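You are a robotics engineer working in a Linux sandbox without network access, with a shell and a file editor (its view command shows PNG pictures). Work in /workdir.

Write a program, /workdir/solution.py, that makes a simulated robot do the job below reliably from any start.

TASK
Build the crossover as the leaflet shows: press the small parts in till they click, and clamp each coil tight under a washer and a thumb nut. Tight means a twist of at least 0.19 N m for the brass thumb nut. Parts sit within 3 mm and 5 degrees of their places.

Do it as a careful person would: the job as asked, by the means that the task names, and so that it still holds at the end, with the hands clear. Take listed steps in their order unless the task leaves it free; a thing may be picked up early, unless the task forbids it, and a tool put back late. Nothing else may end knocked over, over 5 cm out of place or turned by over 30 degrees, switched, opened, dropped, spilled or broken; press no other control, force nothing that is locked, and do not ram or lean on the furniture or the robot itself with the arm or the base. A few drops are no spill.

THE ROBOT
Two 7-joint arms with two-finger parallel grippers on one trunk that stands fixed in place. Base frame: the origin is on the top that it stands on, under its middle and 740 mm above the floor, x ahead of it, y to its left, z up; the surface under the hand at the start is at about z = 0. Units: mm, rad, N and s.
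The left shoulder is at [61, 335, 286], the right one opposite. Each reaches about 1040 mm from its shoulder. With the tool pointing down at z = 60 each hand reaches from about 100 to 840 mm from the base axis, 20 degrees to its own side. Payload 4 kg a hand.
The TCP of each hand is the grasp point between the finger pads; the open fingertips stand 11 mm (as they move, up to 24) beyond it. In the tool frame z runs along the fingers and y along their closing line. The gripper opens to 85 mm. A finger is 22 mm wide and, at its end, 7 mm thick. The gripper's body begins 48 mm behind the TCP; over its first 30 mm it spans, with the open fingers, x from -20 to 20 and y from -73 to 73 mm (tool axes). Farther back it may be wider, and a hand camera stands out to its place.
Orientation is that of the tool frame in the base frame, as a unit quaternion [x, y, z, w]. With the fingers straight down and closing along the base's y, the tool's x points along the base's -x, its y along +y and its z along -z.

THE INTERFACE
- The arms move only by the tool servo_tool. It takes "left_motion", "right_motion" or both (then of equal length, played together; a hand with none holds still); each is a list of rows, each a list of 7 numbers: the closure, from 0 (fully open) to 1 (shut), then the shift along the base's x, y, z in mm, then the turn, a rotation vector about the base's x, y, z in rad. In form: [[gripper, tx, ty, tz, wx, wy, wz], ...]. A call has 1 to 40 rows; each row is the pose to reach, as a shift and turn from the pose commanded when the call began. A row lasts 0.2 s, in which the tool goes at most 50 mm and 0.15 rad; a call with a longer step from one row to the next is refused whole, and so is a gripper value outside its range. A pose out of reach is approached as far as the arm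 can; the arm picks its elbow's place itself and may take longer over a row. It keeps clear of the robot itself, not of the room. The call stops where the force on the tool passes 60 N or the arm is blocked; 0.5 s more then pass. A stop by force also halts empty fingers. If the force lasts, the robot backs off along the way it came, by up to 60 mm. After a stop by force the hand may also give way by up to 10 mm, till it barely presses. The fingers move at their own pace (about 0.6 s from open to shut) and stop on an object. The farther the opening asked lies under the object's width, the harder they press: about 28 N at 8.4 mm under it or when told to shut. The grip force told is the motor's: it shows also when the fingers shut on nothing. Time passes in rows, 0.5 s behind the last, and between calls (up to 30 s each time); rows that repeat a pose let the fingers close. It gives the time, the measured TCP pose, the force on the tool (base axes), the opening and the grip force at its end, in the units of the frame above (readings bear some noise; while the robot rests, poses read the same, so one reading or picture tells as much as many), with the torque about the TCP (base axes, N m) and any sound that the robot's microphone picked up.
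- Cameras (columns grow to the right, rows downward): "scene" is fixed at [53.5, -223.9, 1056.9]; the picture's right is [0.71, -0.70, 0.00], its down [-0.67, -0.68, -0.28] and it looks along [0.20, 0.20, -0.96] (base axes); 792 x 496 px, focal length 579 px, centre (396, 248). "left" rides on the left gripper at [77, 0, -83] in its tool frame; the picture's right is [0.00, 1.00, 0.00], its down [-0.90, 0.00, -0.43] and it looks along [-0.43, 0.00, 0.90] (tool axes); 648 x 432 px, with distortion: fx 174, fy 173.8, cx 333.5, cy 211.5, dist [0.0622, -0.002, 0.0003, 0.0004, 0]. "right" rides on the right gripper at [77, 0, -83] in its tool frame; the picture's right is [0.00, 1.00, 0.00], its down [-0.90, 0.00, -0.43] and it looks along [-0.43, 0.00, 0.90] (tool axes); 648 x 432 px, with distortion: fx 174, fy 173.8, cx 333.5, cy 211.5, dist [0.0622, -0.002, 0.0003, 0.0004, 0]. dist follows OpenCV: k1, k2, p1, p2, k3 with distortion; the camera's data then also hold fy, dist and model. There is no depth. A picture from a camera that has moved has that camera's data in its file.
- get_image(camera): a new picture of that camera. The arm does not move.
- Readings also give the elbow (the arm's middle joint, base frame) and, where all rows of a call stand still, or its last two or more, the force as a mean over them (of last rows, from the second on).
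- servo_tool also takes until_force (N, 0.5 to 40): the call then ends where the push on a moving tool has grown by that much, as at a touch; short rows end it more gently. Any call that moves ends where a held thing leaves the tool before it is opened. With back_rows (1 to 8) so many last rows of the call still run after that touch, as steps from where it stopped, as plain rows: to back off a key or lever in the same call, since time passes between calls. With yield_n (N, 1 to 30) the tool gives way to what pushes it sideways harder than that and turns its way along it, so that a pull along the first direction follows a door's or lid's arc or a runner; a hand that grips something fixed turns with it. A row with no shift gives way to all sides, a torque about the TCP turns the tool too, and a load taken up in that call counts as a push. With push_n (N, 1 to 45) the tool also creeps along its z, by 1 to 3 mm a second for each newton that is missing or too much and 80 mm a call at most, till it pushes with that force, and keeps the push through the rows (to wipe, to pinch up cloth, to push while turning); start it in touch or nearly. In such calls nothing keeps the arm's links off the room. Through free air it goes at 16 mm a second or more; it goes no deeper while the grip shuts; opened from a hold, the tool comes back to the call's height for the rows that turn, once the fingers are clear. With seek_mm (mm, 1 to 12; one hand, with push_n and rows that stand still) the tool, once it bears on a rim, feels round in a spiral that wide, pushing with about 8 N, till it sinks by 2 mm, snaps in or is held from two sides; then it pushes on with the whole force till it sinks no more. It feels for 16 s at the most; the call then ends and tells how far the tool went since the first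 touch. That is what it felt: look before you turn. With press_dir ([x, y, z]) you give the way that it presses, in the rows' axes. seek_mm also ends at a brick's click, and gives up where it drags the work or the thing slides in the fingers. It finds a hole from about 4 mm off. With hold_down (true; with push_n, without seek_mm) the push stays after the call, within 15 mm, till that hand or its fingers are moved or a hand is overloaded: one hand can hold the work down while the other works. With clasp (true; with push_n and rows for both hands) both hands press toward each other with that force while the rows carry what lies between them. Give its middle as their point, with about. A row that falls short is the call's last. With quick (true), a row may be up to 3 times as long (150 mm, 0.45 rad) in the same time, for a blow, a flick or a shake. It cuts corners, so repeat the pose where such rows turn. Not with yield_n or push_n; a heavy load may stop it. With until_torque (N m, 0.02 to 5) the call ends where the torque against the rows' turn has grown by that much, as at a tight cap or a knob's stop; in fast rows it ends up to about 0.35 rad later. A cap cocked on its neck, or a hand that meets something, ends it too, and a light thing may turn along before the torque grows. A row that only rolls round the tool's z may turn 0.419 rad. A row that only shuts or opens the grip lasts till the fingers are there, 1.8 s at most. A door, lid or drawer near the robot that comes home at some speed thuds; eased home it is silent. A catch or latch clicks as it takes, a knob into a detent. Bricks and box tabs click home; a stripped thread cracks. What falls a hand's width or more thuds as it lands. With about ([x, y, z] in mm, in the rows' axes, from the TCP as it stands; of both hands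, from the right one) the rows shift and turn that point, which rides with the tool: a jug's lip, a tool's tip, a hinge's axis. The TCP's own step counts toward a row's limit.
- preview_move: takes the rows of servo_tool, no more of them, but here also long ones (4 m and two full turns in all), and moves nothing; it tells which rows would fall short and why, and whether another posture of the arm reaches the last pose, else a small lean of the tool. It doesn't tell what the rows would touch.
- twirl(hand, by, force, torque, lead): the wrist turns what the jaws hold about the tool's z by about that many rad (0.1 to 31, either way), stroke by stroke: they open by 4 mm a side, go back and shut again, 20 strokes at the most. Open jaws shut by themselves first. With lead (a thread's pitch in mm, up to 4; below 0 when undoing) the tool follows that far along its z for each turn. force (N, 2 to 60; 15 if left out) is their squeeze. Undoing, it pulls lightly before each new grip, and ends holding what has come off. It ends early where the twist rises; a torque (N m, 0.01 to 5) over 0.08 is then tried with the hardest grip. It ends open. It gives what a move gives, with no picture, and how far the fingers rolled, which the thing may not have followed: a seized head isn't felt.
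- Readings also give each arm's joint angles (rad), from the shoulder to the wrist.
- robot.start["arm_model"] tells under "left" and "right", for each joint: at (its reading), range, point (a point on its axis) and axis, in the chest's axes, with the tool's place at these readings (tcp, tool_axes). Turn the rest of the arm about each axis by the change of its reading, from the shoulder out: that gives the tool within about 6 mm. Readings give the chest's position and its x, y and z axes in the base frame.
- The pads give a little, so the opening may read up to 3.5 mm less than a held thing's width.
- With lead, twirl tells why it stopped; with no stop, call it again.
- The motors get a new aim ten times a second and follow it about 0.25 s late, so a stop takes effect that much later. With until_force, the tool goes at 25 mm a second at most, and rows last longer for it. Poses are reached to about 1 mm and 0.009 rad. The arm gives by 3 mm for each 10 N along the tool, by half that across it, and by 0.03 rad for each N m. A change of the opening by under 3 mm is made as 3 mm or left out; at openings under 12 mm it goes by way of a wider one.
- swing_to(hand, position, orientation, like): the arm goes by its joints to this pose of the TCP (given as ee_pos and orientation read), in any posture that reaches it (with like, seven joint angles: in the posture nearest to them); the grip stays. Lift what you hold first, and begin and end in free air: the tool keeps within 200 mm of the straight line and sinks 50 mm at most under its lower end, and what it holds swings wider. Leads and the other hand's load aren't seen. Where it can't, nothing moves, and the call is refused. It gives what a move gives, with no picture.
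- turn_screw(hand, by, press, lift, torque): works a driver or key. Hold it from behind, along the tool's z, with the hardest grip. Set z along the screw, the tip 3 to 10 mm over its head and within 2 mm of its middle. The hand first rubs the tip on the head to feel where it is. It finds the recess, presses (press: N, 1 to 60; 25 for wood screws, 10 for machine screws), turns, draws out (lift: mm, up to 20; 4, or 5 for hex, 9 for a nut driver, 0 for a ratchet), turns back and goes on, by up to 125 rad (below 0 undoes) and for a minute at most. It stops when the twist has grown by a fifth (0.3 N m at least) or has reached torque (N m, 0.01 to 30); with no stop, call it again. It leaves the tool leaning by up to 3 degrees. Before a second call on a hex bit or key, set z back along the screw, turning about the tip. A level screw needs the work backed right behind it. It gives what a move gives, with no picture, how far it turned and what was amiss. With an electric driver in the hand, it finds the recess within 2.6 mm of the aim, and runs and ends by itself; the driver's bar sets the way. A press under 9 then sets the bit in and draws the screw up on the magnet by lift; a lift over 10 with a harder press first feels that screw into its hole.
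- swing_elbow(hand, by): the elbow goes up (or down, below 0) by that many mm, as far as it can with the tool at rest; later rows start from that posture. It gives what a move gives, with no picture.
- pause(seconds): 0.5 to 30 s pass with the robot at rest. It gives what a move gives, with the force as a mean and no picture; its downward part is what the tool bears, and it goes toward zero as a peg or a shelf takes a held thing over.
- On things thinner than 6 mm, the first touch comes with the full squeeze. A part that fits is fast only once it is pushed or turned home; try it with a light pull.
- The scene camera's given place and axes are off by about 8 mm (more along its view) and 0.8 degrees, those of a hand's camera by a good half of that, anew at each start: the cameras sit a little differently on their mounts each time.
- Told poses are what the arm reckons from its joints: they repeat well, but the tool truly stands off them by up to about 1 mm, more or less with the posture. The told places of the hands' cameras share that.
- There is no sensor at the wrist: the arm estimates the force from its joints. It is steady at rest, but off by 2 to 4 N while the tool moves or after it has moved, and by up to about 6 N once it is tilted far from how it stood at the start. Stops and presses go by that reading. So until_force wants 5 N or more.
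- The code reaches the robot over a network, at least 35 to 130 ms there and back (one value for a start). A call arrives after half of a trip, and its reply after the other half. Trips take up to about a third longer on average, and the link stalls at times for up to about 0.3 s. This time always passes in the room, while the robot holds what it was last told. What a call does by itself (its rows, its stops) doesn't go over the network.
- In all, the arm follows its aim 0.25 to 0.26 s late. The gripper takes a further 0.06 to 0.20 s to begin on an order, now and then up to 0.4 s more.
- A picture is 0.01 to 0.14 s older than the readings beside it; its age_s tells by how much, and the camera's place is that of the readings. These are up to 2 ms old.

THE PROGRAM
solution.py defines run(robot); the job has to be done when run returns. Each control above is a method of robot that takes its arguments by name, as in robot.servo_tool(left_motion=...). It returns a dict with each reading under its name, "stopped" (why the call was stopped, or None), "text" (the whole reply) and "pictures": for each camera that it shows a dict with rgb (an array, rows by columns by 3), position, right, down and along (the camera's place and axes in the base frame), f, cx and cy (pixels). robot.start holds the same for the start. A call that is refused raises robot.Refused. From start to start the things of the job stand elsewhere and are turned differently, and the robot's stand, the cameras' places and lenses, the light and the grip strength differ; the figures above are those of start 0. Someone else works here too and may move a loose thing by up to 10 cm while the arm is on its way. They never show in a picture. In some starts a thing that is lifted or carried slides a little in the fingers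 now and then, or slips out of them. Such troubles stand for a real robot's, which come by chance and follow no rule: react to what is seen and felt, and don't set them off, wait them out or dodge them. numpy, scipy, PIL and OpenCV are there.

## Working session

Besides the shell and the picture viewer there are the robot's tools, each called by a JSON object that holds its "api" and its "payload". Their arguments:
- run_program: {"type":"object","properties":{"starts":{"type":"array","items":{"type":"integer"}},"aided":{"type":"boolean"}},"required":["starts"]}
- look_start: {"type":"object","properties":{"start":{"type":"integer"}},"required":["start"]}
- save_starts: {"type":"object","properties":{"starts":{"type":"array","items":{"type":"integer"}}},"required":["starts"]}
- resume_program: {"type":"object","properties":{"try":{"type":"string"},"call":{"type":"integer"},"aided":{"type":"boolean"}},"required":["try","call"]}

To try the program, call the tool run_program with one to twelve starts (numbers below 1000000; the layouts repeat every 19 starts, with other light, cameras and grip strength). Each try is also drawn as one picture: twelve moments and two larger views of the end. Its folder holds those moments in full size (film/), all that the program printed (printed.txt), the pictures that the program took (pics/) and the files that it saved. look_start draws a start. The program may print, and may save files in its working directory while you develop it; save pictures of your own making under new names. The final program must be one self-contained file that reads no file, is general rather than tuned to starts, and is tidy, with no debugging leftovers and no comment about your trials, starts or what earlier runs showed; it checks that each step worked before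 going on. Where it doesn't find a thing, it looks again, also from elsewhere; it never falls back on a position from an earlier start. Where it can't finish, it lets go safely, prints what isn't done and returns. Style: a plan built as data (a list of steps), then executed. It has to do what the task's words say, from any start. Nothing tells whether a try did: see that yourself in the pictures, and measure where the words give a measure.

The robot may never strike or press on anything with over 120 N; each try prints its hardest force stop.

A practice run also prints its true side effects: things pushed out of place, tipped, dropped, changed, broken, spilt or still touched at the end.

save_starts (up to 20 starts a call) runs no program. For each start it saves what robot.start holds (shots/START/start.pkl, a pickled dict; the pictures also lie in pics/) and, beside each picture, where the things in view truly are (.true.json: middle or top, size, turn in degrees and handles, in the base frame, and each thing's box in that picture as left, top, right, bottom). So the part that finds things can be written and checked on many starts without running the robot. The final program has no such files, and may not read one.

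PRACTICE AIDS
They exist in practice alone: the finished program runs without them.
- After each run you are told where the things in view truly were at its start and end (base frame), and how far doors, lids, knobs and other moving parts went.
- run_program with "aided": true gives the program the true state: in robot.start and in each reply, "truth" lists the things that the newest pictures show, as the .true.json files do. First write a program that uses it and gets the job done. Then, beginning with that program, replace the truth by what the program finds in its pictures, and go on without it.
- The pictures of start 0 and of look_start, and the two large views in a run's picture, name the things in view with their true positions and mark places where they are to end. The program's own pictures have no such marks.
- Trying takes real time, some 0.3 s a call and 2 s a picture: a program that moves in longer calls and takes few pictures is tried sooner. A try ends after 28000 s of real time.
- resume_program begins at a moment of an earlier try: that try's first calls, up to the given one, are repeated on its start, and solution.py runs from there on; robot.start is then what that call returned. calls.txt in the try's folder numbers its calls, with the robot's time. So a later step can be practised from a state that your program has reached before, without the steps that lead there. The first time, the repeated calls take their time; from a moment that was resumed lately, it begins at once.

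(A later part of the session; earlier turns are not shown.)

```bash
cd /workdir && cat src/55_world.py src/57_parts.py
```

```text
# ---------------------------------------------------------------- the bench and its parts

PART_NORMALS = np.vstack([ALL_ROUND, spin(UP, np.pi / 8).dot(ring(1, 0, 8).T).T])


class Part:
    def __init__(self, kind, place):
        self.kind, self.place = kind, place
        self.fitting = None   # where it is fitted, once it is
        self.doubted = False  # whether the last look at its place didn't show it

    @property
    def middle(self):
        return self.place[:3, 3]

    def solid(self):
        return moved_solid(solid_round(outer_points(self.kind), PART_NORMALS), self.place)


def part_balls(kind):
    points = outer_points(kind)
    points = points if kind.shape == "block" else points[::3]
    return np.vstack([with_radius(points, 0), with_radius(points * (0, 1, 1), 0), [0, 0, 0, min(kind.size) / 2]])


def leaflet_points(leaflet, half=LEAFLET_HALF):
    return apply(leaflet, [(x, y, z) for x in (-half, half) for y, z in LEAFLET_PROFILE])


def fitting_solid(step):
    (x, y, _), top = step.seat, FITTING_TOPS[step.fitting]
    if step.kind.shape == "disc":
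        return column_solid(x, y, 3.5, top)
    length, width = np.array(step.kind.size[:2]) / 2 + (4 if step.kind.shape == "tube" else 0)
    return box_solid(x - length, x + length, y - width, y + width, top)


class World:
    """What is known of the bench. Till the leaflet is measured, it gets all the room it may take."""

    def __init__(self, board):
        self.board, self.parts = board, []
        self.leaflet, self.leaflet_half = board @ frame((0, 195, 0)), LEAFLET_HALF + 100
        self.fixed = ROBOT_SOLIDS + [moved_solid(box_solid(*box), board) for box in BENCH_BOXES]
        self.fittings = {step.fitting: moved_solid(fitting_solid(step), board) for step in PLAN}

    def loose(self, kind=None):
        return [part for part in self.parts if part.fitting is None and kind in (None, part.kind)]

    def missing(self):
        return Counter(step.kind for step in PLAN) - Counter(part.kind for part in self.parts)

    def furniture(self):
        face = (0, LEAFLET_PROFILE[0][1] - LEAFLET_PROFILE[1][1], LEAFLET_PROFILE[1][0] - LEAFLET_PROFILE[0][0])
        normals = np.vstack([ALL_ROUND, grid((-200, 0, 200), [0], [0]) + face]) @ self.leaflet[:3, :3].T
        return self.fixed + [solid_round(leaflet_points(self.leaflet, self.leaflet_half), normals)]

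    def solids(self, without=None, fitting=""):
        """Everything but the bench top; a part, or a fitting with what is on it, may be left out."""
        return (self.furniture() + [solid for name, solid in self.fittings.items() if name != fitting]
                + [part.solid() for part in self.parts if part is not without and part.fitting != fitting])

    def support(self, points):
        """The height of the bench, or of the board or plate on it, under each point."""
        x, y, _ = np.moveaxis(apply(inverse(self.board), points), -1, 0)
        return np.max([top * ((x0 < x) & (x < x1) & (y0 < y) & (y < y1)) for x0, x1, y0, y1, top in BENCH_BOXES[:7]],
                      axis=0)

# ---------------------------------------------------------------- finding the parts

Sighting = namedtuple("Sighting", "score kind place")
PLAN_STEP = 2.5
STILL_THERE, SEEN = 0.3, 0.4  # the scores that confirm a known part and add a new one
DOUBTED, UNSEEN = 0.42, 1.5  # the scores of a known part that isn't confirmed, and of one out of view
ODD = 0.12  # what it costs a sighting to lie in an unusual way


def bench_colour(views, board):
    points = apply(board, np.vstack([grid(range(-260, -150, 6), range(-150, 60, 6), [0]),
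                                     grid(range(-150, 260, 6), range(-200, -125, 6), [0])]))
    samples = []
    for view in views:
        pixels = view.project(points)[None]
        samples.append(view.sample(pixels)[view.sample(pixels, view.open_mask) > 0])
    samples = np.vstack(samples) + 1
    return np.median(samples / samples[:, 1:2], axis=0) * np.median(samples[:, 1])


def plan_view(views, points, names, hidden=None, widest=1.05):
    """Some colour maps at a grid of points, blended from the views that see them most steeply."""
    total, weights = np.zeros((*points.shape[:2], len(names)), np.float32), np.full(points.shape[:2], 1e-6)
    for view in views:
        steepness = unit(view.eye - points)[..., 2]
        inside = steepness > np.cos(widest)
        if not inside.any():
            continue
        window = np.ix_(inside.any(axis=1), inside.any(axis=0))
        pixels = view.project(points[window])
        weight = view.sample(pixels, view.open_mask) * (inside * steepness ** 6)[window]
        if hidden:
            some = points[window][::4, ::4]
            free = hidden.in_sight(view.eye, some.reshape(-1, 3) + 5 * UP).reshape(some.shape[:2])
            weight *= cv2.resize(free.astype(np.float32), weight.shape[::-1]) > 0.99
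        total[window] += np.dstack([view.share_of(name, pixels) * weight for name in names])
        weights[window] += weight
    return dict(zip(names, np.moveaxis(total / weights[..., None].astype(np.float32), 2, 0)))


def match_shape(plan, reach, outside, yaws):
    """For each point of a plan view, how well a shape stands out from its rim there, and at which yaw."""
    cells = np.ceil(reach / PLAN_STEP + 4) * PLAN_STEP
    patch = plan_points(np.eye(4), (-cells, cells + 1), (-cells, cells + 1), 0, PLAN_STEP)
    scores = []
    for yaw in yaws:
        distance = outside(patch @ spin(UP, yaw))
        inner, rim = distance < 0, (distance > 2) & (distance < 9)
        scores.append(cv2.filter2D(plan, -1, (inner / inner.sum() - rim / rim.sum()).astype(np.float32)))
    return np.max(scores, axis=0), np.asarray(yaws)[np.argmax(scores, axis=0)]


def find_leaflet(world, views):
    """The frame of the standing leaflet, from the white margin along its foot; None if it isn't seen."""
    def outside(points):
        return np.where(points[..., 1] > 10, 99, np.maximum(np.abs(points[..., 0]) - LEAFLET_HALF, -points[..., 1]))

    points = plan_points(world.board, (-400, 400), (92, 270), 0, PLAN_STEP)
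    plan = plan_view(views, points, ["plain"], widest=1.25)["plain"]
    scores, yaws = match_shape(plan, LEAFLET_HALF, outside, np.arange(-0.3, 0.3, 0.01))
    best = np.unravel_index(scores.argmax(), scores.shape)
    foot = frame(points[best], world.board[:3, :3] @ spin(UP, yaws[best]))
    return foot @ frame((0, -LEAFLET_PROFILE[0][0] - 4, 0)) if scores[best] > 0.3 else None


def prism_edges(corners, low, high):
    """Rows for points on an upright prism's edges: place, stretch of edge, and the normals of the two faces."""
    sides = np.roll(corners, -1, axis=0) - corners
    normals = unit(np.cross(sides, UP))
    lines = [(corner + z * UP, side, normal, up * UP)
             for corner, side, normal in zip(corners, sides, normals) for z, up in ((low, -1), (high, 1))]
    lines += [(corner + low * UP, (high - low) * UP, before, after)
              for corner, before, after in zip(corners, np.roll(normals, 1, axis=0), normals)]
    rows = []
    for start, stretch, *faces in lines:
        count = int(np.ceil(np.linalg.norm(stretch) / 3))
        rows += [(start + stretch * (k + 0.5) / count, stretch / count, *faces) for k in range(count)]
    return np.array(rows)


@functools.cache
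def part_edges(kind):
    x, y, z = np.array(kind.size) / 2
    if kind.shape == "block":
        return prism_edges(np.array([(-x, -y, 0), (x, -y, 0), (x, y, 0), (-x, y, 0)]), -z, z)
    if kind.shape == "tube":
        bands = [(point * y + side * (x - FUSE_CAP) * UP, np.cross(UP, point) * 2, point, point)
                 for point in ring(1, 0, 24) for side in (-1, 1) if kind == FUSE]
        return np.array([*prism_edges(ring(y, 0, 24), -x, x), *bands])[..., ::-1]
    hole = [(point * HOLE_RADIUS + side * z * UP, np.cross(UP, point) * 4, side * UP, side * UP)
            for point in ring(1, 0, 16) for side in (-1, 1)]
    return np.vstack([prism_edges(ring(x, 0, 40), -z + NUT_HUB * (kind == NUT), z), hole])


def visible_lines(kind, eye):
    """What an eye in a part's frame sees of it: points, their stretches, ways outward and kinds of line."""
    points, stretches, first, second = np.moveaxis(part_edges(kind), 1, 0)
    facing = [((eye - points) * face).sum(axis=1) > 0 for face in (first, second)]
    outline = facing[0] ^ facing[1]
    shown = outline | facing[0] & facing[1] & (np.abs((first * second).sum(axis=1) - 0.75) > 0.245)
    lines = [points[shown], stretches[shown], (first + second)[shown], np.where(outline, "outline", "crease")[shown]]
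    if kind.pitch:
        pins = np.vstack([pin_points(kind, out) for out in (2.5, 4, 5.5, 7)])
        pins = pins[Obstacles([solid_round(body_points(kind) * 1.1, ALL_ROUND)]).in_sight(eye, pins)]
        more = [pins, np.tile(3 * UP, (len(pins), 1)), pins * (1, 0, 0), np.full(len(pins), "pin")]
        lines = [np.concatenate(pair) for pair in zip(lines, more)]
    return lines


def line_evidence(view, kind, place, moves, reach):
    """For each line of a part in a view: its weight, how it shifts with the moves, and the evidence across it."""
    points, stretches, outward, sorts = visible_lines(kind, apply(inverse(place), view.eye))
    pixels = view.project(apply(place, points))
    along = 10 * (view.project(apply(place, points + stretches / 10)) - pixels)
    lengths = np.linalg.norm(along, axis=1) + 1e-6
    along /= lengths[:, None]
    across = along[:, ::-1] * (1, -1)
    across *= np.sign(((view.project(apply(place, points + outward / 10)) - pixels) * across).sum(axis=1))[:, None]
    shifts = np.array([10 * ((view.project(apply(place @ nudge(move / 10), points)) - pixels) * across).sum(axis=1)
                       for move in moves])
    span = int(4 * reach * np.abs(shifts).sum(axis=0).max().clip(0, 40)) + 16
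    line = pixels[:, None] + across[:, None] * np.arange(-span, span + 1)[:, None] / 4
    shade = np.sqrt(sum(view.sample(line + k * along[:, None]) for k in (-0.8, 0, 0.8)) / 3)
    shade = cv2.GaussianBlur(shade, (9, 1), 1.5)
    colour = view.share_of(kind.colour, line)

    def beside(values, by):
        return np.roll(values, by, axis=1), np.roll(values, -by, axis=1)

    step = np.linalg.norm(np.subtract(*beside(shade, 2)), axis=2)
    step = step / (step + 1.0)
    evidence = 2 * (step - cv2.GaussianBlur(step, (33, 1), 8))
    inside, outside = beside(cv2.blur(colour, (9, 1)), 6)
    evidence += 0.7 * (inside - outside) * (sorts == "outline")[:, None]
    ridge = np.linalg.norm(np.median([np.zeros_like(shade)] + [shade - side for side in beside(shade, 7)], axis=0), axis=2)
    evidence = np.where((sorts == "pin")[:, None], 3 * ridge / (ridge + 0.6) - 1, evidence)
    clear = cv2.erode(view.sample(line, view.open_mask), np.ones((1, 13), np.uint8))
    return lengths * clear[:, span], shifts, evidence * clear


def fit_part(views, kind, place, moves, stiffness=0.0):
    """Moves a part, by up to these moves in its own frame, till its lines match; gives the score and the place."""
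    moves = np.array(moves, float)
    tries = grid(*[np.linspace(-1, 1, {1: 21, 2: 15, 3: 11, 4: 7}.get(len(moves), 5))] * len(moves))
    moved, score = np.zeros(len(moves)), 0.0
    for reach in (1, 0.3, 0.1):
        total, weight = np.zeros(len(tries)), 1e-6
        for view in views:
            weights, shifts, evidence = line_evidence(view, kind, place, moves, reach)
            index = np.clip(4 * reach * tries @ shifts + evidence.shape[1] / 2, 0, evidence.shape[1] - 1).astype(int)
            total += evidence[np.arange(len(weights)), index] @ weights
            weight += weights.sum()
        best = np.argmax(total / weight - stiffness * np.linalg.norm(moved + reach * tries, axis=1))
        moved, score = moved + reach * tries[best], total[best] / weight
        place = place @ nudge(reach * tries[best] @ moves)
    return score, place


def round_axis(kind):
    return {"tube": np.array([1.0, 0, 0]), "disc": UP, "block": np.zeros(3)}[kind.shape]


def moves_of(kind, axes, shifts, turns):
    """Shifts along and turns about these axes in a part's frame, without those that wouldn't show."""
    moves = [np.r_[by * axis, 0, 0, 0] for axis, by in zip(axes, shifts) if by]
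    return moves + [np.r_[0, 0, 0, by * axis] for axis, by in zip(axes, turns) if by and abs(axis @ round_axis(kind)) < 0.9]


def best_views(views, kind, place, hidden):
    """The few views that show a part at this place best."""
    corners, ranked = apply(place, body_points(kind)), []
    for view in views:
        way = view.eye - place[:3, 3]
        share, detail = view.sample(view.project(corners)[None], view.open_mask).mean(), way[2] / (way @ way)
        central = -unit(way) @ (view.tool @ view.mount)[:3, 2] > 0.6
        if central and share > 0.6 and detail > 1 / 650 and hidden.in_sight(view.eye, place[None, :3, 3] + 8 * UP)[0]:
            ranked.append((share ** 3 * detail, view))
    ranked.sort(key=lambda pair: -pair[0])
    return [view for rank, view in ranked[:3] if rank > 0.3 * ranked[0][0]]


def lying_turns(kind):
    """The ways in which a part can lie, each with the turns that keep its outline, the usual way first."""
    quarter, half = spin((1, 0, 0), np.pi / 2), spin(UP, np.pi)
    on_end = spin((0, 1, 0), np.pi / 2)
    ways = {"tube": [[np.eye(3)], [on_end]], "disc": [[np.eye(3)], [quarter]],
            "block": [[quarter, half @ quarter], [quarter @ quarter], [on_end, half @ on_end]]}[kind.shape]
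    return [turns for turns in ways if np.abs(turns[0][2]) @ kind.size < 2.5 * min(kind.size)]


def guesses(world, views, hidden):
    """Where the plan view shows something of a part's colour and outline: kinds with rough places."""
    ground = plan_points(world.board, WORK_AREA[:2], WORK_AREA[2:], 0, PLAN_STEP)
    ground[..., 2] = world.support(ground)
    names = sorted({step.kind.colour for step in PLAN})
    plans = {z: plan_view(views, ground + z * UP, names, hidden) for z in (10, 22)}
    for kind in dict.fromkeys(step.kind for step in PLAN):
        for turns in lying_turns(kind):
            half = np.abs(turns[0]) @ kind.size / 2
            circle = abs(turns[0][2] @ round_axis(kind)) > 0.9

            def outside(points):
                return np.linalg.norm(points, axis=2) - half[0] if circle else (np.abs(points) - half)[..., :2].max(axis=2)

            plan = plans[10 if half[2] < 10 else 22][kind.colour]
            scores, yaws = match_shape(plan, np.hypot(*half[:2]), outside, [0] if circle else np.arange(12) * np.pi / 12)
            peaks = (scores > 0.35) & (scores == cv2.dilate(scores, np.ones((11, 11), np.uint8)))
            for point, yaw in zip(ground[peaks], yaws[peaks]):
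                for turn in turns:
                    yield kind, frame(point + half[2] * UP, world.board[:3, :3] @ spin(UP, yaw) @ turn)


def fit_lying(views, kind, place, height):
    """Fits a part that lies as given, but with its lowest corner at this height."""
    place = frame(UP * (height - apply(place, body_points(kind))[:, 2].min())) @ place
    return fit_part(views, kind, place, moves_of(kind, place[:3, :3], (6, 6, 0), (0, 0, 0.2)))[1]


def fit_leaning(views, kind, place, height):
    """Fits a part that has one end or side up on something, and its lowest corner at this height."""
    for _ in range(2):
        moves = moves_of(kind, place[:3, :3], (5, 5, 0), (0, 0, 0)) + moves_of(kind, np.eye(3), (0, 0, 0), [0.3] * 3)
        place = fit_part(views, kind, place, moves)[1]
        ray = place[:3, 3] - views[0].eye
        place = frame(ray / ray[2] * (height - apply(place, body_points(kind))[:, 2].min())) @ place
    return place


def rate(views, kind, place):
    """How surely a part lies there. The views may disagree by the little that the arms misjudge."""
    moves = moves_of(kind, place[:3, :3], (2, 2, 0), (0, 0, 0))
    score = np.average([fit_part([view], kind, place, moves)[0] for view in views], weights=(3, 2, 1)[:len(views)])
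    usual = abs(place[2, :3] @ lying_turns(kind)[0][0][2]) > 0.985
    return score - ODD * (not (usual or kind.shape == "tube" and abs(place[2, 0]) < 0.15))


def sight_at(world, views, kind, place, hidden):
    """The best fit of a part that lies near a rough place; None if no view shows that place."""
    views = best_views(views, kind, place, hidden)
    if not views:
        return None
    heights = set(world.support(apply(place, body_points(kind))))
    places = [fit_lying(views, kind, place, height) for height in heights]
    if len(heights) > 1 or np.all(np.abs(apply(inverse(world.board), place[:3, 3])[:2]) < BOARD_HALF):
        places.append(fit_leaning(views, kind, frame(5 * UP) @ places[0], min(heights)))
    return max((Sighting(rate(views, kind, place), kind, place) for place in places), key=lambda seen: seen.score)


def overlaps(part, others):
    core = with_radius(apply(part.place, part_balls(part.kind)[:, :3] * 0.6), 0)
    return any(np.linalg.norm(other.middle - part.middle) < 60 and Obstacles([other.solid()]).clearance(core) < 0
               for other in others)


def best_reading(found, kinds):
    """From scored parts that may overlap, those that together explain the most, at most one for each wanted kind."""
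    sites = []
    for score, part in sorted(found, key=lambda pair: -pair[0]):
        site = next((site for site in sites if overlaps(part, [site[0][1]])), None)
        if site is None:
            sites.append(site := [])
        site.append((score, part))
    # A fuse's outline also fits on a resistor, but not the other way round.
    sites = [[pair for pair in site if pair[1].kind != FUSE or all(part.kind != RESISTOR for _, part in site)]
             for site in sites]
    table = [[next((pair for pair in site if pair[1].kind == kind), (0, None)) for site in sites] for kind in kinds]
    gains = np.array([[max(0, score - 0.2) for score, _ in row] for row in table]).reshape(len(kinds), len(sites))
    return [table[row][column][1] for row, column in zip(*linear_sum_assignment(-gains)) if gains[row, column]]


def update_parts(world, views):
    """Takes in what these views show: known parts are followed or put in doubt, and new ones are added."""
    fitted = [part for part in world.parts if part.fitting]
    hidden = Obstacles(world.furniture() + [part.solid() for part in fitted])
    fittings = Obstacles(list(world.fittings.values()))

    def in_the_open(place):
        middle = with_radius(place[None, :3, 3], 0)
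        return hidden.clearance(middle) > 2 and fittings.clearance(middle) > -3

    found = []
    for part in world.loose():
        seen = sight_at(world, views, part.kind, part.place, hidden)
        if seen is None:
            found.append((DOUBTED if part.doubted else UNSEEN, part))
        elif seen.score > STILL_THERE:
            part.place, part.doubted = seen.place, False
            found.append((seen.score + 0.04, part))
        else:
            part.doubted = True
            found.append((DOUBTED, part))
    for kind, place in guesses(world, views, hidden):
        seen = in_the_open(place) and sight_at(world, views, kind, place, hidden)
        if seen and seen.score > SEEN and in_the_open(seen.place):
            found.append((seen.score, Part(kind, seen.place)))
    world.parts = fitted
    world.parts = fitted + best_reading(found, list(world.missing().elements()))


def measure_carried(view, kind, held):
    """A carried part's frame in the fingers, which is new only where the picture clearly shows that it has slid.
    The picture gives the line of sight to the part, which has most likely come to that line by sinking."""
    place = view.tool @ held
    across = unit(np.cross(view.tool[:3, 1], place[:3, 3] - view.eye))
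    way = across * (1, 1, 10)
    sinking = np.r_[place[:3, :3].T @ unit(way) * -np.sign(way[2]), 0, 0, 0]
    firm = fit_part([view], kind, place, [0.8 * sinking])[0]
    score, slid = fit_part([view], kind, place @ nudge(4 * sinking), [2.4 * sinking])
    return inverse(view.tool) @ slid if score > firm + 0.15 else held
```

```bash
cd /workdir && cat src/60_plan.py
```

```text
# ---------------------------------------------------------------- planning

# A route rises straight to a pose, swings through some postures to above its goal and comes straight down.
Route = namedtuple("Route", "rise postures above goal arrival")
Grasp = namedtuple("Grasp", "pose held width opening rank")
Move = namedtuple("Move", "hand part grasp route rest")   # rest: where it is laid down first, if at all
SWING_LEVEL = 72
DETOURS = [(380, 170), (300, 230), (480, 200), (300, 340), (420, 340)]   # radius and height
LEVERS = np.array([600, 600, 300, 500, 300, 330, 90])
GRASP_TILTS = (0, -0.3, 0.3, -0.6, 0.6, -0.8, 0.75, -0.92, -1.04)
GRASP_SHIFTS = (0, 4, -4, 7.5, -7.5)
RESTING_TILTS = (-1.1, 0.8)
BENCH_TOP = np.array([[0.0, 0.0, 1.0, 0.0]])


class Space:
    """The room that one hand has among some obstacles, with a given opening and load."""

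    def __init__(self, hand, obstacles, opening, kind=None, held=None):
        self.hand, self.obstacles = hand, obstacles
        self.balls = hand_balls(opening)
        if kind is not None:
            self.balls = np.vstack([self.balls, moved_balls(part_balls(kind), held)])

    def gap(self, pose):
        return self.obstacles.clearance(moved_balls(self.balls, tool_frame(pose)))

    def arm_gap(self, angles):
        return self.obstacles.clearance(self.hand.chain.link_balls(self.hand.chain.forward(angles)[1]))

    def posture_gap(self, angles):
        tool, places, _ = self.hand.chain.forward(angles)
        return self.obstacles.clearance(np.vstack([moved_balls(self.balls, tool), self.hand.chain.link_balls(places)]))

    def follow(self, angles, start, end, margin):
        """The angles after a straight move; None if the arm can't make it or the hand comes too near something."""
        for pose in between([start, end]):
            angles = self.hand.chain.reach(angles, tool_frame(pose))
            if angles is None or self.gap(pose) < margin:
                return None
        return angles

    def can_swing(self, start, end):
        """Whether the straight line between two postures keeps clear and doesn't dip; it may leave a tight spot."""
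        margin = min(16, self.posture_gap(start) - 1.5, self.posture_gap(end) - 1.5)
        line = np.linspace(start, end, 3 + int(np.abs(end - start) @ LEVERS / 30))
        heights = [self.hand.chain.forward(angles)[0][2, 3] for angles in (start, end, *line[2::5])]
        return (min(heights) > min(heights[:2]) - 25
                and all(self.posture_gap(angles) > max(margin, 2) for angles in (end, *line[4::8], *line[4:]))
                and all(self.posture_gap(angles) > margin for angles in line[:4]))

    def aloft(self, pose):
        """Poses near this one from which a swing may begin: with the hand and its load above all parts, if it can be."""
        balls = moved_balls(self.balls, tool_frame(pose))
        up = max(0, SWING_LEVEL - (balls[:, 2] - balls[:, 3]).min())
        return [raised(pose, up), backed(pose, up / np.cos(pose[4])), raised(pose, up + 50), backed(pose, 50), pose]

    def ways(self, start, end):
        """Postures to go through between two others, the shortest ways first."""
        yield [end]
        middle = (start + end) / 2
        for stops in ([middle], [start, end], [start], [end], [start, np.r_[middle[:6], start[6]], end],
                      [start, np.r_[middle[:6], start[6]], np.r_[middle[:6], end[6]], end]):
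            for radius, height in DETOURS:
                yield [self.hand.chain.upright(stop, radius, height) for stop in stops] + [end]

    def endings(self, goal, onward):
        """The poses and postures from which the hand can come straight to a goal, and go on from there."""
        for above in self.aloft(goal):
            found = []
            for angles in self.hand.chain.postures(above):
                arrival = self.follow(angles, above, goal, min(4, self.gap(goal) - 1))
                last = None if arrival is None else onward(arrival)
                if last is not None and min(self.arm_gap(arrival), self.arm_gap(last)) > 12:
                    found.append((above, angles, arrival))
            if found:
                return found
        return []

    def route(self, start, angles, goal, onward=lambda angles: angles, endings=None, escapes=()):
        """A free way from a pose and its angles to a goal; None if there is none."""
        endings = sorted(endings or self.endings(goal, onward), key=lambda end: np.abs(end[1] - angles).sum())
        margin = min(4, self.gap(start) - 1)
        for (above, end, arrival), rise in itertools.product(endings, [*self.aloft(start), *escapes]):
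            first = angles if np.allclose(rise, start) else self.follow(angles, start, rise, margin)
            for postures in self.ways(first, end) if first is not None else ():
                if all(self.can_swing(*leg) for leg in zip([first] + postures, postures)):
                    return Route(rise, postures, above, goal, arrival)
        return None


def escapes(pose):
    """Poses to which a cramped hand may first go straight: higher, aside and more upright."""
    shifts = grid((40, 120), (0, -80, 80), (0, -80, 80))[:, ::-1]
    return [np.r_[pose[:3] + shift, pose[3], lean * pose[4:]] for shift in shifts for lean in (0, 0.5, 1)]


def in_reach(hand, pose):
    return any(map(hand.chain.allows, hand.chain.rough_postures(pose)))


def grip_lines(kind):
    """Where the jaws may close on a part: the line and its middle in the part's frame, the width and a cost."""
    middle = np.zeros(3)
    if kind.shape == "disc":
        return [(line, middle, kind.size[0], 0) for line in ring(1, 0, 16)[:8]] + [(UP, middle, kind.size[2], 0)]
    lines = [(line, middle, width, 0) for line, width in zip(np.eye(3), kind.size)]
    if 0 < kind.pitch < 2 * FINGER_HALF:
        lines[2] = (UP, -UP * PIN_LENGTH / 2, kind.size[2] + PIN_LENGTH, 3)
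    return lines


def grasp_poses(part):
    """Each way to set the pads on a part as it lies: the tool's pose, the part's width and a cost."""
    kind, rotation = part.kind, part.place[:3, :3]
    heights = apply(part.place, body_points(kind))[:, 2]
    lowest = heights.min() + 1.8
    axis = rotation @ round_axis(kind)
    for line, middle, width, cost in grip_lines(kind):
        closing, middle = rotation @ line, apply(part.place, middle)
        if abs(closing[2]) > 0.45:
            continue
        curved = axis.any() and abs(axis[2]) < 0.7 and abs(axis @ closing) < 0.5
        if curved:
            lows = [middle[2] - kind.size[1] / 2 + kind.grip]
        else:
            lows = [max(lowest, heights.max() - min(kind.size) + kind.grip), middle[2] + 1]
        for sign, tilt, low in itertools.product((1, -1), GRASP_TILTS, lows):
            if low > heights.max() - 4.5 or kind.pitch and line[2] and abs(tilt) > 0.6:
                continue
            pose = np.array([0, 0, 0, heading(sign * closing) - np.pi / 2, tilt, np.arcsin(sign * closing[2])])
            tips = grid((-FINGER_HALF, FINGER_HALF), (-width / 2, width / 2), [fingertip(width)])
            tips = apply(tool_frame(pose), tips)
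            pose[:2] = (middle - tips.mean(axis=0) + level(pose[3]) * FINGER_HALF * np.cos(tilt) * tilt)[:2]
            pose[2] = max(low - curved * 2 * FINGER_HALF * abs(np.sin(tilt)), lowest) - tips[:, 2].min()
            yield pose, width, cost + 2 * (low > lows[0]) + abs(tilt) * (2 if curved else 1)


def grasp_gap(hand, obstacles, pose, width, opening):
    """The room round the hand as it comes down open and as it shuts."""
    gaps = [Space(hand, obstacles, opening).gap(raised(pose, up)) for up in (0, HOVER / 2, HOVER)]
    return min(gaps + [Space(hand, obstacles, width).gap(pose)])


def centred(held, planned):
    """A part's frame in the hand once the jaws have squared it and drawn it to their middle."""
    turn = turn_between(planned[:3, :3], held[:3, :3])[1]
    return frame((held[0, 3], planned[1, 3], held[2, 3]), spin((0, 1, 0), turn) @ planned[:3, :3])


def tool_poses_at(place, kind, held, tilts):
    """The tool's poses that bring a held part to a place, with the hand level and tilted within limits."""
    poses = []
    for symmetry in symmetries(kind):
        tool = place @ symmetry @ inverse(held)
        if tool[2, 2] < -0.3 and abs(tool[2, 1]) < 0.06:
            poses.append(tool_pose(tool))
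    return [pose for pose in poses if tilts[0] <= pose[4] <= tilts[1]]


def seat_poses(step, board, held):
    if step.kind.shape == "tube" and abs(held[1, 0]) > 0.5 or step.kind.pitch and abs(held[1, 2]) > 0.5:
        return []
    tilts = (-0.1, 0.72) if step.kind.pitch else (-0.07, 0.07)
    return tool_poses_at(board @ frame(step.seat), step.kind, held, tilts)


def seat_hover(step):
    """How far over its seat a part clears the fitting."""
    lowest = step.seat[2] + outer_points(step.kind)[:, 2].min()
    return FITTING_TOPS[step.fitting] + 7 - lowest


def resting_place(kind, x, y, yaw):
    if kind.shape == "block":
        return level_frame(x, y, kind.size[1] / 2, yaw) @ frame((0, 0, 0), spin((1, 0, 0), np.pi / 2))
    return level_frame(x, y, kind.size[2] / 2, yaw)


class Planner:
    """Chooses the hand, the grasp and, for a part that lies awkwardly, a better place to lay it."""

    def __init__(self, rig, world):
        self.rig, self.world = rig, world
        self.failed = []  # the moves that went wrong in this step

    def doubts(self, hand, pose, opening):
        """What speaks against a grasp: a long turn, a shoulder that the robot may shun, and like ones that failed."""
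        cramped = Space(hand, Obstacles(SHOULDERS), opening).gap(pose) < 13
        near = (20, 20, 20, 0.2, 0.1, 1)
        failed = sum(move.hand is hand and all(np.abs(facing_like(move.grasp.pose, pose) - pose) < near)
                     for move in self.failed)
        return 0.1 * abs(wrap(pose[3] - hand.pose[3])) + 3 * cramped + 1.5 * failed

    def obstacles(self, hand, without=None, fitting="", more=(BENCH_TOP,)):
        """The other arm counts at its berth, since it goes there first."""
        return Obstacles(self.world.solids(without, fitting) + list(more), hand.other.chain.balls(hand.other.berth))

    def grasps(self, hand, part, without, wanted):
        """The wanted grasps that are in reach and have room, the best first."""
        obstacles, found = self.obstacles(hand, without, more=()), []
        for middle, width, cost in grasp_poses(part):
            balls = moved_balls(hand_balls(width), tool_frame(middle))
            if (balls[:, 2] - balls[:, 3] * 1.1).min() < 1 or not in_reach(hand, middle):
                continue
            for aside in GRASP_SHIFTS:
                pose = np.r_[middle[:3] + aside * np.cos(middle[4]) * level(middle[3]), middle[3:]]
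                held = inverse(tool_frame(pose)) @ part.place
                if not wanted(held):
                    break
                gap, play = max((min(grasp_gap(hand, obstacles, pose, width, width + play), play / 2), play)
                                for play in (14, 10, 7, 5))
                if gap > 1.2:
                    rank = min(gap, 5) - cost - 0.25 * abs(aside) - self.doubts(hand, pose, width + play)
                    found.append(Grasp(pose, held, width, width + play, rank))
                if gap > 4 or gap < -9:
                    break
        return sorted(found, key=lambda grasp: -grasp.rank)

    def delivery(self, hand, part, held, width, start, angles, goals, hover, fitting=""):
        """The first goal to which the held part can be carried and lowered, with the route to above it."""
        carrying = Space(hand, self.obstacles(hand, part), width, part.kind, held)
        leaving = Space(hand, self.obstacles(hand, part, fitting), width + 8)

        def effort(goal):
            return min((np.abs(end - angles).sum() + 1.2 * abs(end[6]) for end in hand.chain.rough_postures(goal)
                        if hand.chain.allows(end)), default=np.inf)

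        for goal in sorted(goals, key=effort):
            over = raised(goal, hover)
            if in_reach(hand, goal) and min(leaving.gap(goal), carrying.gap(over) - 2) > 1:
                route = carrying.route(start, angles, over, lambda end: leaving.follow(end, over, raised(goal, -1), -1))
                if route:
                    return goal, route
        return None

    def approach(self, hand, part, without, grasp):
        """The route to the hover pose of a grasp that the arm can come down to; None if there is none."""
        space = Space(hand, self.obstacles(hand, without, more=(part.solid(), BENCH_TOP)), grasp.opening)
        hover = raised(grasp.pose, HOVER)
        return space.route(hand.pose, hand.angles, hover, lambda end: space.follow(end, hover, grasp.pose, -np.inf))

    def hands_for(self, point):
        return sorted(self.rig.hands, key=lambda hand: 60 * hand.parked - hand.side * point[1])

    def direct_move(self, step, part, without, least_rank, tries=4):
        for hand in self.hands_for(part.middle):
            def goals(held):
                return [pose for pose in seat_poses(step, hand.board, held) if in_reach(hand, pose)]

            for grasp in self.grasps(hand, part, without, goals)[:tries]:
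                route = grasp.rank >= least_rank and self.approach(hand, part, without, grasp)
                if route and self.delivery(hand, without, grasp.held, grasp.width, route.goal, route.arrival,
                                           goals(grasp.held), seat_hover(step), step.fitting):
                    return Move(hand, part, grasp, route, None)
        return None

    def free_places(self, kind, near, without):
        """Places on the bare bench with room round them, the nearest first."""
        spots = apply(self.world.board, grid(np.arange(-360, 361, 40), np.arange(-330, 91, 40), [12]))
        obstacles = Obstacles(self.world.solids(without))
        spots = [spot for spot in spots if obstacles.clearance(np.r_[spot, 0][None]) > kind.size[0] / 2 + 24]
        spots.sort(key=lambda spot: np.linalg.norm((spot - near[:3])[:2]) + 0.5 * np.linalg.norm(spot - (220, 0, 0)))
        yaws = {"disc": 1, "tube": 2, "block": 12}[kind.shape]
        turn = np.pi / 2 if kind.shape == "tube" else np.pi / 6
        return [resting_place(kind, *spot[:2], k * turn) for spot in spots for k in range(yaws)]

    def resting_move(self, step, part):
        grasps = [(hand, grasp) for hand in self.hands_for(part.middle)
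                  for grasp in self.grasps(hand, part, part, lambda held: True)]
        grasps.sort(key=lambda pair: -pair[1].rank)
        places = self.free_places(part.kind, part.middle, part)

        @functools.cache
        def good(index):
            return self.direct_move(step, Part(part.kind, places[index]), part, 3, tries=2) is not None

        routes = ((hand, grasp, self.approach(hand, part, part, grasp)) for hand, grasp in grasps)
        for hand, grasp, route in itertools.islice((entry for entry in routes if entry[2]), 10):
            for index, place in enumerate(places):
                goals = [goal for goal in tool_poses_at(place, part.kind, grasp.held, RESTING_TILTS) if in_reach(hand, goal)]
                if goals and good(index) and self.delivery(hand, part, grasp.held, grasp.width, route.goal,
                                                           route.arrival, goals, HOVER):
                    return Move(hand, part, grasp, route, place)
        return None

    def choose(self, step):
        parts = sorted(self.world.loose(step.kind),
                       key=lambda part: np.linalg.norm(part.middle - apply(self.world.board, step.seat)))
        ways = [lambda part: self.direct_move(step, part, part, 1.5),
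                lambda part: self.resting_move(step, part),
                lambda part: self.direct_move(step, part, part, -5)]
        for way, part in itertools.product(ways, parts):
            move = way(part)
            if move:
                return move
        return None
```

```bash
cd /workdir && cat src/70_build.py
```

```text
# ---------------------------------------------------------------- building

CLEAR, HIGH = 105, 335  # heights of a hand: over the work, and over everything on the bench
BERTHS = [(0.9, HIGH), (0.5, HIGH), (0.1, 520), (-0.2, 520)]  # where an idle hand waits: outward angle and height
UNSEEN_BENCH = box_solid(-2000, 2000, -2000, 2000, 280)
ATTEMPTS, TROUBLES, TWIRLS = 14, 6, 7  # the most for one step
# Calibration poses over the board, and the places that each hand surveys: for the left hand, in the board's frame.
BOARD_VIEWS = [(0, 35, 105, 0, 0), (0, 10, 95, 0, 0.35), (-15, 0, 100, 0.8, -0.3), (0, 0, 130, 1.2, 0),
               (20, 0, 100, 1.57, 0), (0, -25, 100, 2.6, -0.1)]
SURVEY_POINTS = [(-60, -230), (-260, -200), (-280, -10), (-290, 170), (-100, 50)]

# How each shape is felt into its fitting: the shifts to try along the hand's x and y, the pushes at each, how far
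# over its seat they aim, and the height over its seat under which it can only be in.
Feel = namedtuple("Feel", "shifts forces aim within")
FEELS = {"tube": Feel([(0, 0), (1.4, 0), (-1.4, 0), (0, 1.3), (0, -1.3), (2.8, 0), (-2.8, 0)], (10, 10), 2, 7.3),
         "block": Feel([(0, 0), (0, -1.5), (0, 1.5), (1.8, 0), (-1.8, 0)], (10, 20), -8, 4.5),
         "disc": Feel([(0, 0), (2, 0), (-2, 0), (0, 2), (0, -2)], (10, 10), -1, 7.3)}


class Builder:
    def __init__(self, robot):
        self.rig = Rig(robot)
        self.world = self.planner = None

    # ---- getting about

    def space(self, hand, opening):
        solids = self.world.solids(hand.part) if self.world else ROBOT_SOLIDS + [UNSEEN_BENCH]
        obstacles = Obstacles(solids + [BENCH_TOP], hand.other.chain.balls(hand.other.angles))
        return Space(hand, obstacles, opening, hand.part and hand.part.kind, hand.held)

    def travel(self, hand, goals, margin=10):
        """Goes to the first of these poses to which there is a free way; tells whether there was one."""
        space = self.space(hand, hand.opening)
        for goal in goals:
            route = space.gap(goal) > margin and space.route(hand.pose, hand.angles, goal)
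            if route:
                hand.drive(route)
                return True
        return False

    def choose_berth(self, hand):
        space = Space(hand, Obstacles(self.world.solids()), FULL_OPENING)
        berths = [hand.chain.upright([-angle, 0, 0, 0, 0, 0, 0], radius, height)
                  for (angle, height), radius in itertools.product(BERTHS, (400, 330, 270))]
        hand.berth = max(berths, key=lambda berth: min(space.posture_gap(berth), 30))

    def park(self, hand):
        if not hand.parked:
            goal = tool_pose(hand.chain.forward(hand.berth)[0])
            route = self.space(hand, hand.opening).route(
                hand.pose, hand.angles, goal, endings=[(goal, hand.berth, hand.berth)], escapes=escapes(hand.pose))
            if route is None:
                raise Trouble(f"the {hand.name} hand has no way out of the other's way")
            hand.drive(route)

    def look_over(self, hand, point, height=250, turn=0.0):
        """A picture from straight over a point; None if this hand can't get there."""
        self.park(hand.other)
        poses = []
        for up, yaw in itertools.product((0, 90), (0, 0.8, -0.8, 1.6, -1.6, 2.4, -2.4, np.pi)):
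            pose = np.array([0, 0, 0, hand.pose[3] + turn + yaw, -0.1, 0])
            pose[:3] = np.r_[point[:2], height + up] - apply(tool_frame(pose), CAMERA_MOUNT[:3, 3])
            poses.append(pose)
        if not self.travel(hand, poses, margin=30):
            return None
        if hand.opening < FULL_OPENING - 5:
            hand.set_opening(FULL_OPENING)
        return hand.look()

    # ---- finding things

    def find_bench(self):
        """Looks for the board from high up; till the room is known, the hands only go straight inward."""
        for hand in self.rig.hands:
            hand.aim_opening(FULL_OPENING)
            hand.go(at_height(hand.pose, HIGH))
        views = []
        for x, y, tilt in ((330, 150, -0.1), (360, 130, -0.4), (350, 260, -0.3)):
            for hand in sorted(self.rig.hands, key=lambda hand: hand.side * hand.pose[1]):
                space = self.space(hand, hand.opening)
                for yaw in (0, 0.4, -0.4, 0.8, -0.8):
                    pose = np.array([x, y * hand.side, HIGH, yaw * hand.side, tilt, 0])
                    angles = space.follow(hand.angles, hand.pose, pose, 10)
                    if angles is not None and space.arm_gap(angles) > 10:
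                        hand.go(pose)
                        break
                views.append((hand, hand.look()))
            board = find_board([view for _, view in views])
            if board is not None:
                self.world = World(board)
                self.planner = Planner(self.rig, self.world)
                for hand in self.rig.hands:
                    self.choose_berth(hand)
                return views
        raise Trouble("the board is nowhere to be seen")

    def calibrate_hand(self, hand):
        self.park(hand.other)
        board, views = self.world.board, []
        for up in (0, 25, 50):
            for x, y, z, yaw, tilt in BOARD_VIEWS:
                pose = np.r_[apply(board, (x * hand.side, y, z + up)), heading(board[:3, 1]) + yaw * hand.side, tilt, 0]
                if self.travel(hand, [pose, raised(pose, 40)]):
                    views.append(hand.look())
            fit = calibrate(views, board) if len(views) >= 4 else None
            if fit:
                hand.mount, hand.board = fit
                return views
        raise Trouble(f"the {hand.name} camera doesn't make out the board's print")

    def survey(self, hand, height=250, turn=0.0):
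        views = [self.look_over(hand, apply(self.world.board, (x * hand.side, y, 0)), height, turn)
                 for x, y in SURVEY_POINTS]
        return [view for view in views if view]

    def measure_bench(self):
        """Finds the board, calibrates both cameras on it, and finds the leaflet."""
        overviews = self.find_bench()
        views = []
        for hand in self.rig.hands:
            own = self.calibrate_hand(hand)
            hand.bench = bench_colour(own, hand.board)
            for view in own + [view for taker, view in overviews if taker is hand]:
                view.mount, view.bench = hand.mount, hand.bench
                views.append(view)
        self.world = self.planner.world = World(self.rig.hands[0].board)
        leaflet = find_leaflet(self.world, views)
        if leaflet is not None:
            self.world.leaflet, self.world.leaflet_half = leaflet, LEAFLET_HALF + 6

    def find_parts(self):
        left, right = self.rig.hands
        update_parts(self.world, self.survey(right) + self.survey(left))
        if self.world.missing():
            update_parts(self.world, self.survey(left, 200, 0.8) + self.survey(right, 200, -0.8))

    def search_near(self, point):
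        """Looks round a point from two sides and takes in what lies there now."""
        for hand in self.planner.hands_for(point):
            views = [self.look_over(hand, point, 230), self.look_over(hand, point + (45, 0, 0), 210, 1.2 * hand.side)]
            if any(views):
                update_parts(self.world, [view for view in views if view])
                return

    def search(self, kind):
        """Makes sure of where the parts of a kind are: looks where one was last, then all over the bench."""
        for part in self.world.loose(kind):
            if part.doubted and part in self.world.parts:
                self.search_near(part.middle)
        self.world.parts = [part for part in self.world.parts if part.kind != kind or not part.doubted]
        for (height, turn), hand in itertools.product(((220, 0.8), (300, -0.8)), self.rig.hands):
            if kind in self.world.missing():
                update_parts(self.world, self.survey(hand, height, turn * hand.side))
        if not self.world.loose(kind):
            raise Trouble(f"no {kind.name} is to be seen")

    # ---- taking and laying down

    def pick(self, move):
        """Takes the part; tells False if it no longer lies as the move was planned."""
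        hand, part, grasp = move.hand, move.part, move.grasp
        self.park(hand.other)
        hand.drive(move.route, grasp.opening)
        update_parts(self.world, [hand.look()])
        if part.doubted or part not in self.world.parts:
            return False
        pose = facing_like(tool_pose(part.place @ inverse(grasp.held)), grasp.pose)
        obstacles = self.planner.obstacles(hand, part, more=())
        if (np.abs((pose - grasp.pose) / (8, 8, 3, 0.15, 0.1, 0.1)).max() > 1
                or grasp_gap(hand, obstacles, pose, grasp.width, grasp.opening) < 0.5):
            return False
        part.doubted = True
        hand.go(raised(pose, HOVER - 8))
        if hand.feel_to(pose) and hand.feel_to(pose) and hand.pose[2] > pose[2] + 2:
            raise Trouble(f"the fingers met something on the way down to the {part.kind.name}")
        if not hand.grips(grasp.width):
            hand.set_opening(grasp.opening)
            raise Trouble(f"the fingers didn't get the {part.kind.name} squarely")
        hand.part, hand.held = part, centred(inverse(hand.tool) @ part.place, grasp.held)
        hand.origin = hand.tool @ hand.held
        hand.rise()
        return True

    def carry(self, hand, goals, hover, fitting=""):
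        """Brings the held part over one of the goals and tells which; None if none can be had."""
        found = self.planner.delivery(hand, hand.part, hand.held, hand.opening, hand.pose, hand.angles,
                                      goals, hover, fitting)
        if found is None:
            return None
        hand.drive(found[1])
        return found[0]

    def let_go(self, hand):
        part = hand.give_up_part()
        hand.set_opening(hand.opening + 9)
        return part

    def lay_down(self, hand, *preferred):
        """Lays the held part on the bench, or else back as it was found."""
        for place in (*preferred, *self.planner.free_places(hand.part.kind, hand.pose, hand.part), hand.origin):
            goal = self.carry(hand, tool_poses_at(place, hand.part.kind, hand.held, RESTING_TILTS), HOVER)
            if goal is not None:
                hand.feel_to(raised(goal, -0.5), force=8)
                part = self.let_go(hand)
                part.place, part.doubted = place, False
                hand.rise()
                return
        raise Failure(f"there is no room to lay the {hand.part.kind.name} down")

    # ---- the leaflet's actions; each begins with the part in the hand

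    def over_seat(self, hand, step):
        """Holds the part over its seat and checks how it sits in the fingers; gives the tool's pose at the seat."""
        hover = seat_hover(step)
        goal = self.carry(hand, seat_poses(step, hand.board, hand.held), hover, step.fitting)
        if goal is None:
            raise Trouble(f"there is no way to bring the {step.kind.name} to {step.fitting}")
        seat = tool_frame(goal) @ hand.held
        hand.held = measure_carried(hand.look(), step.kind, hand.held)
        goal = tool_pose(seat @ inverse(hand.held))
        hand.go(raised(goal, hover - 3))
        return goal

    def feel_in(self, hand, step):
        """Lowers the part into its fitting, a little aside if it bears on a rim; gives the tool's pose at the seat."""
        seat, feel = self.over_seat(hand, step), FEELS[step.kind.shape]
        self.rig.clicked = False
        for shift in feel.shifts:
            goal = np.r_[apply(level_frame(*seat[:3], seat[3]), (*shift, 0)), seat[3:]]
            if any(shift):
                hand.go(at_height(goal, hand.pose[2] + 2.5))
            for force in feel.forces:
                if self.rig.clicked or not hand.feel_to(raised(goal, feel.aim), force, step=2.5):
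                    break
                goal[:2] = hand.pose[:2]
                if hand.pose[2] < goal[2] + feel.aim + 2.5:
                    break
            height = hand.pose[2] - goal[2]
            if self.rig.clicked or -4 < height < feel.within:
                return goal
            if height < 0:
                break
        raise Trouble(f"the {step.kind.name} doesn't find its way in")

    def fingertips_click(self, hand, top):
        """Presses on a point with the shut fingertips; tells whether the part under them clicked."""
        pose = np.r_[top + UP * fingertip(0), hand.pose[3], 0, 0]
        hand.aim_opening(0)
        hand.go(raised(pose, 24))
        hand.go(raised(pose, 11))
        for force in (24, 36):
            hand.feel_to(raised(pose, -0.5 * force - 2), force, step=1.5)
            if self.rig.clicked:
                return True
        hand.go(raised(pose, 24))
        return self.rig.clicked

    def press_in(self, hand, step):
        """Sets the part in its clip or socket and presses on its top till it clicks; else takes it back."""
        goal = self.feel_in(hand, step)
        grip, width = hand.pose, hand.opening
        part = self.let_go(hand)
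        if self.rig.clicked:
            return
        hand.rise(step.kind.size[2] + 14)
        if self.fingertips_click(hand, apply(tool_frame(goal) @ hand.held, UP * step.kind.size[2] / 2)):
            return
        hand.aim_opening(width + 9)
        hand.go(raised(grip, HOVER))
        hand.feel_to(grip)
        if hand.grips(width):
            hand.part = part
        else:
            hand.set_opening(width + 9)
        raise Trouble(f"the {step.kind.name} doesn't click in")

    def slide_on(self, hand, step):
        self.feel_in(hand, step)
        self.let_go(hand)

    def is_tight(self, hand):
        """Twists on with the hardest grip. On a tight nut the pads ride over its facets, which spreads them."""
        if not hand.grips(NUT.size[0]):
            return False
        openings = [hand.opening]
        for _ in range(9):
            hand.servo([tool_pose(hand.aim) - (0, 0, 0, 0.06, 0, 0)] * 2)
            openings.append(hand.opening)
        hand.set_opening(NUT.size[0] + 10)
        return np.ptp(openings) > 0.6

    def screw_on(self, hand, step):
        """Sets the nut on its stud and twirls it down till it is tight."""
        lowest = self.feel_in(hand, step)[2]
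        (x, y, _), z = self.let_go(hand).middle, hand.pose[2]
        for _ in range(TWIRLS):
            hand.go(np.array([x, y, max(z, lowest), hand.pose[3], 0, 0]))
            reply = hand.call("twirl", hand=hand.name, by=31, force=15, torque=NUT_TORQUE, lead=THREAD_PITCH)
            hand.aim_opening(NUT.size[0] + 10)
            z -= THREAD_PITCH * abs(reply.get("fingers rolled", 0)) / (2 * np.pi)
            if hand.opening < NUT.size[0] - 4:
                raise Trouble("the thumb nut has come off its stud")
            if reply["stopped"] and z < lowest + 3 and self.is_tight(hand):
                return
        raise Failure("the thumb nut doesn't come tight")

    # ---- a whole step

    def choose_move(self, step):
        self.search(step.kind)
        move = self.planner.choose(step)
        if move is None:
            for part in self.world.loose(step.kind):
                part.doubted = True
            for hand in self.rig.hands:
                self.park(hand)
            raise Trouble(f"there is no safe way to take the {step.kind.name}")
        return move

    def make_move(self, step, move):
        """One pick and place: to the step's seat, or to a place from where the part is better to take."""
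        hand, part = move.hand, move.part
        if not self.pick(move):
            return
        if move.rest is not None:
            self.lay_down(hand, move.rest)
            return
        getattr(self, step.action)(hand, step)
        part.place, part.fitting, part.doubted = hand.board @ frame(step.seat), step.fitting, False

    def free_hands(self):
        """Lifts the hands off the work and lays down what they still hold."""
        for hand in self.rig.hands:
            if hand.pose[2] < CLEAR - 10:
                hand.rise(CLEAR - hand.pose[2])
            if hand.part:
                self.lay_down(hand)

    def do(self, step):
        troubles, self.planner.failed = 0, []
        for _ in range(ATTEMPTS):
            move = None
            try:
                self.free_hands()
                move = self.choose_move(step)
                self.make_move(step, move)
            except Trouble as trouble:
                print(f"{step.fitting}: {trouble}")
                troubles += 1
                self.planner.failed += [move] if move else []
            if any((part.kind, part.fitting) == (step.kind, step.fitting) for part in self.world.parts):
                return
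            if troubles == TROUBLES:
                break
        raise Failure(f"the {step.kind.name} could not be fitted")

    def stand_clear(self):
        """Puts down whatever is still held and takes both hands away."""
        for action in (self.free_hands, self.put_down_here, *[functools.partial(self.park, h) for h in self.rig.hands]):
            try:
                action()
            except Failure as failure:
                print(failure)

    def put_down_here(self):
        for hand in self.rig.hands:
            if hand.part:
                hand.feel_to(at_height(hand.pose, 0), force=8)
                self.let_go(hand)
                hand.rise()


def run(robot):
    builder, todo = Builder(robot), list(PLAN)
    try:
        builder.measure_bench()
        builder.find_parts()
        while todo:
            builder.do(todo[0])
            todo.pop(0)
    except Failure as failure:
        print(f"Stopped: {failure}")
    if builder.world:
        builder.stand_clear()
    for step in todo:
        print(f"Not done: {step.kind.name} at {step.fitting}")
    if not todo:
        print("The crossover is built.")
```

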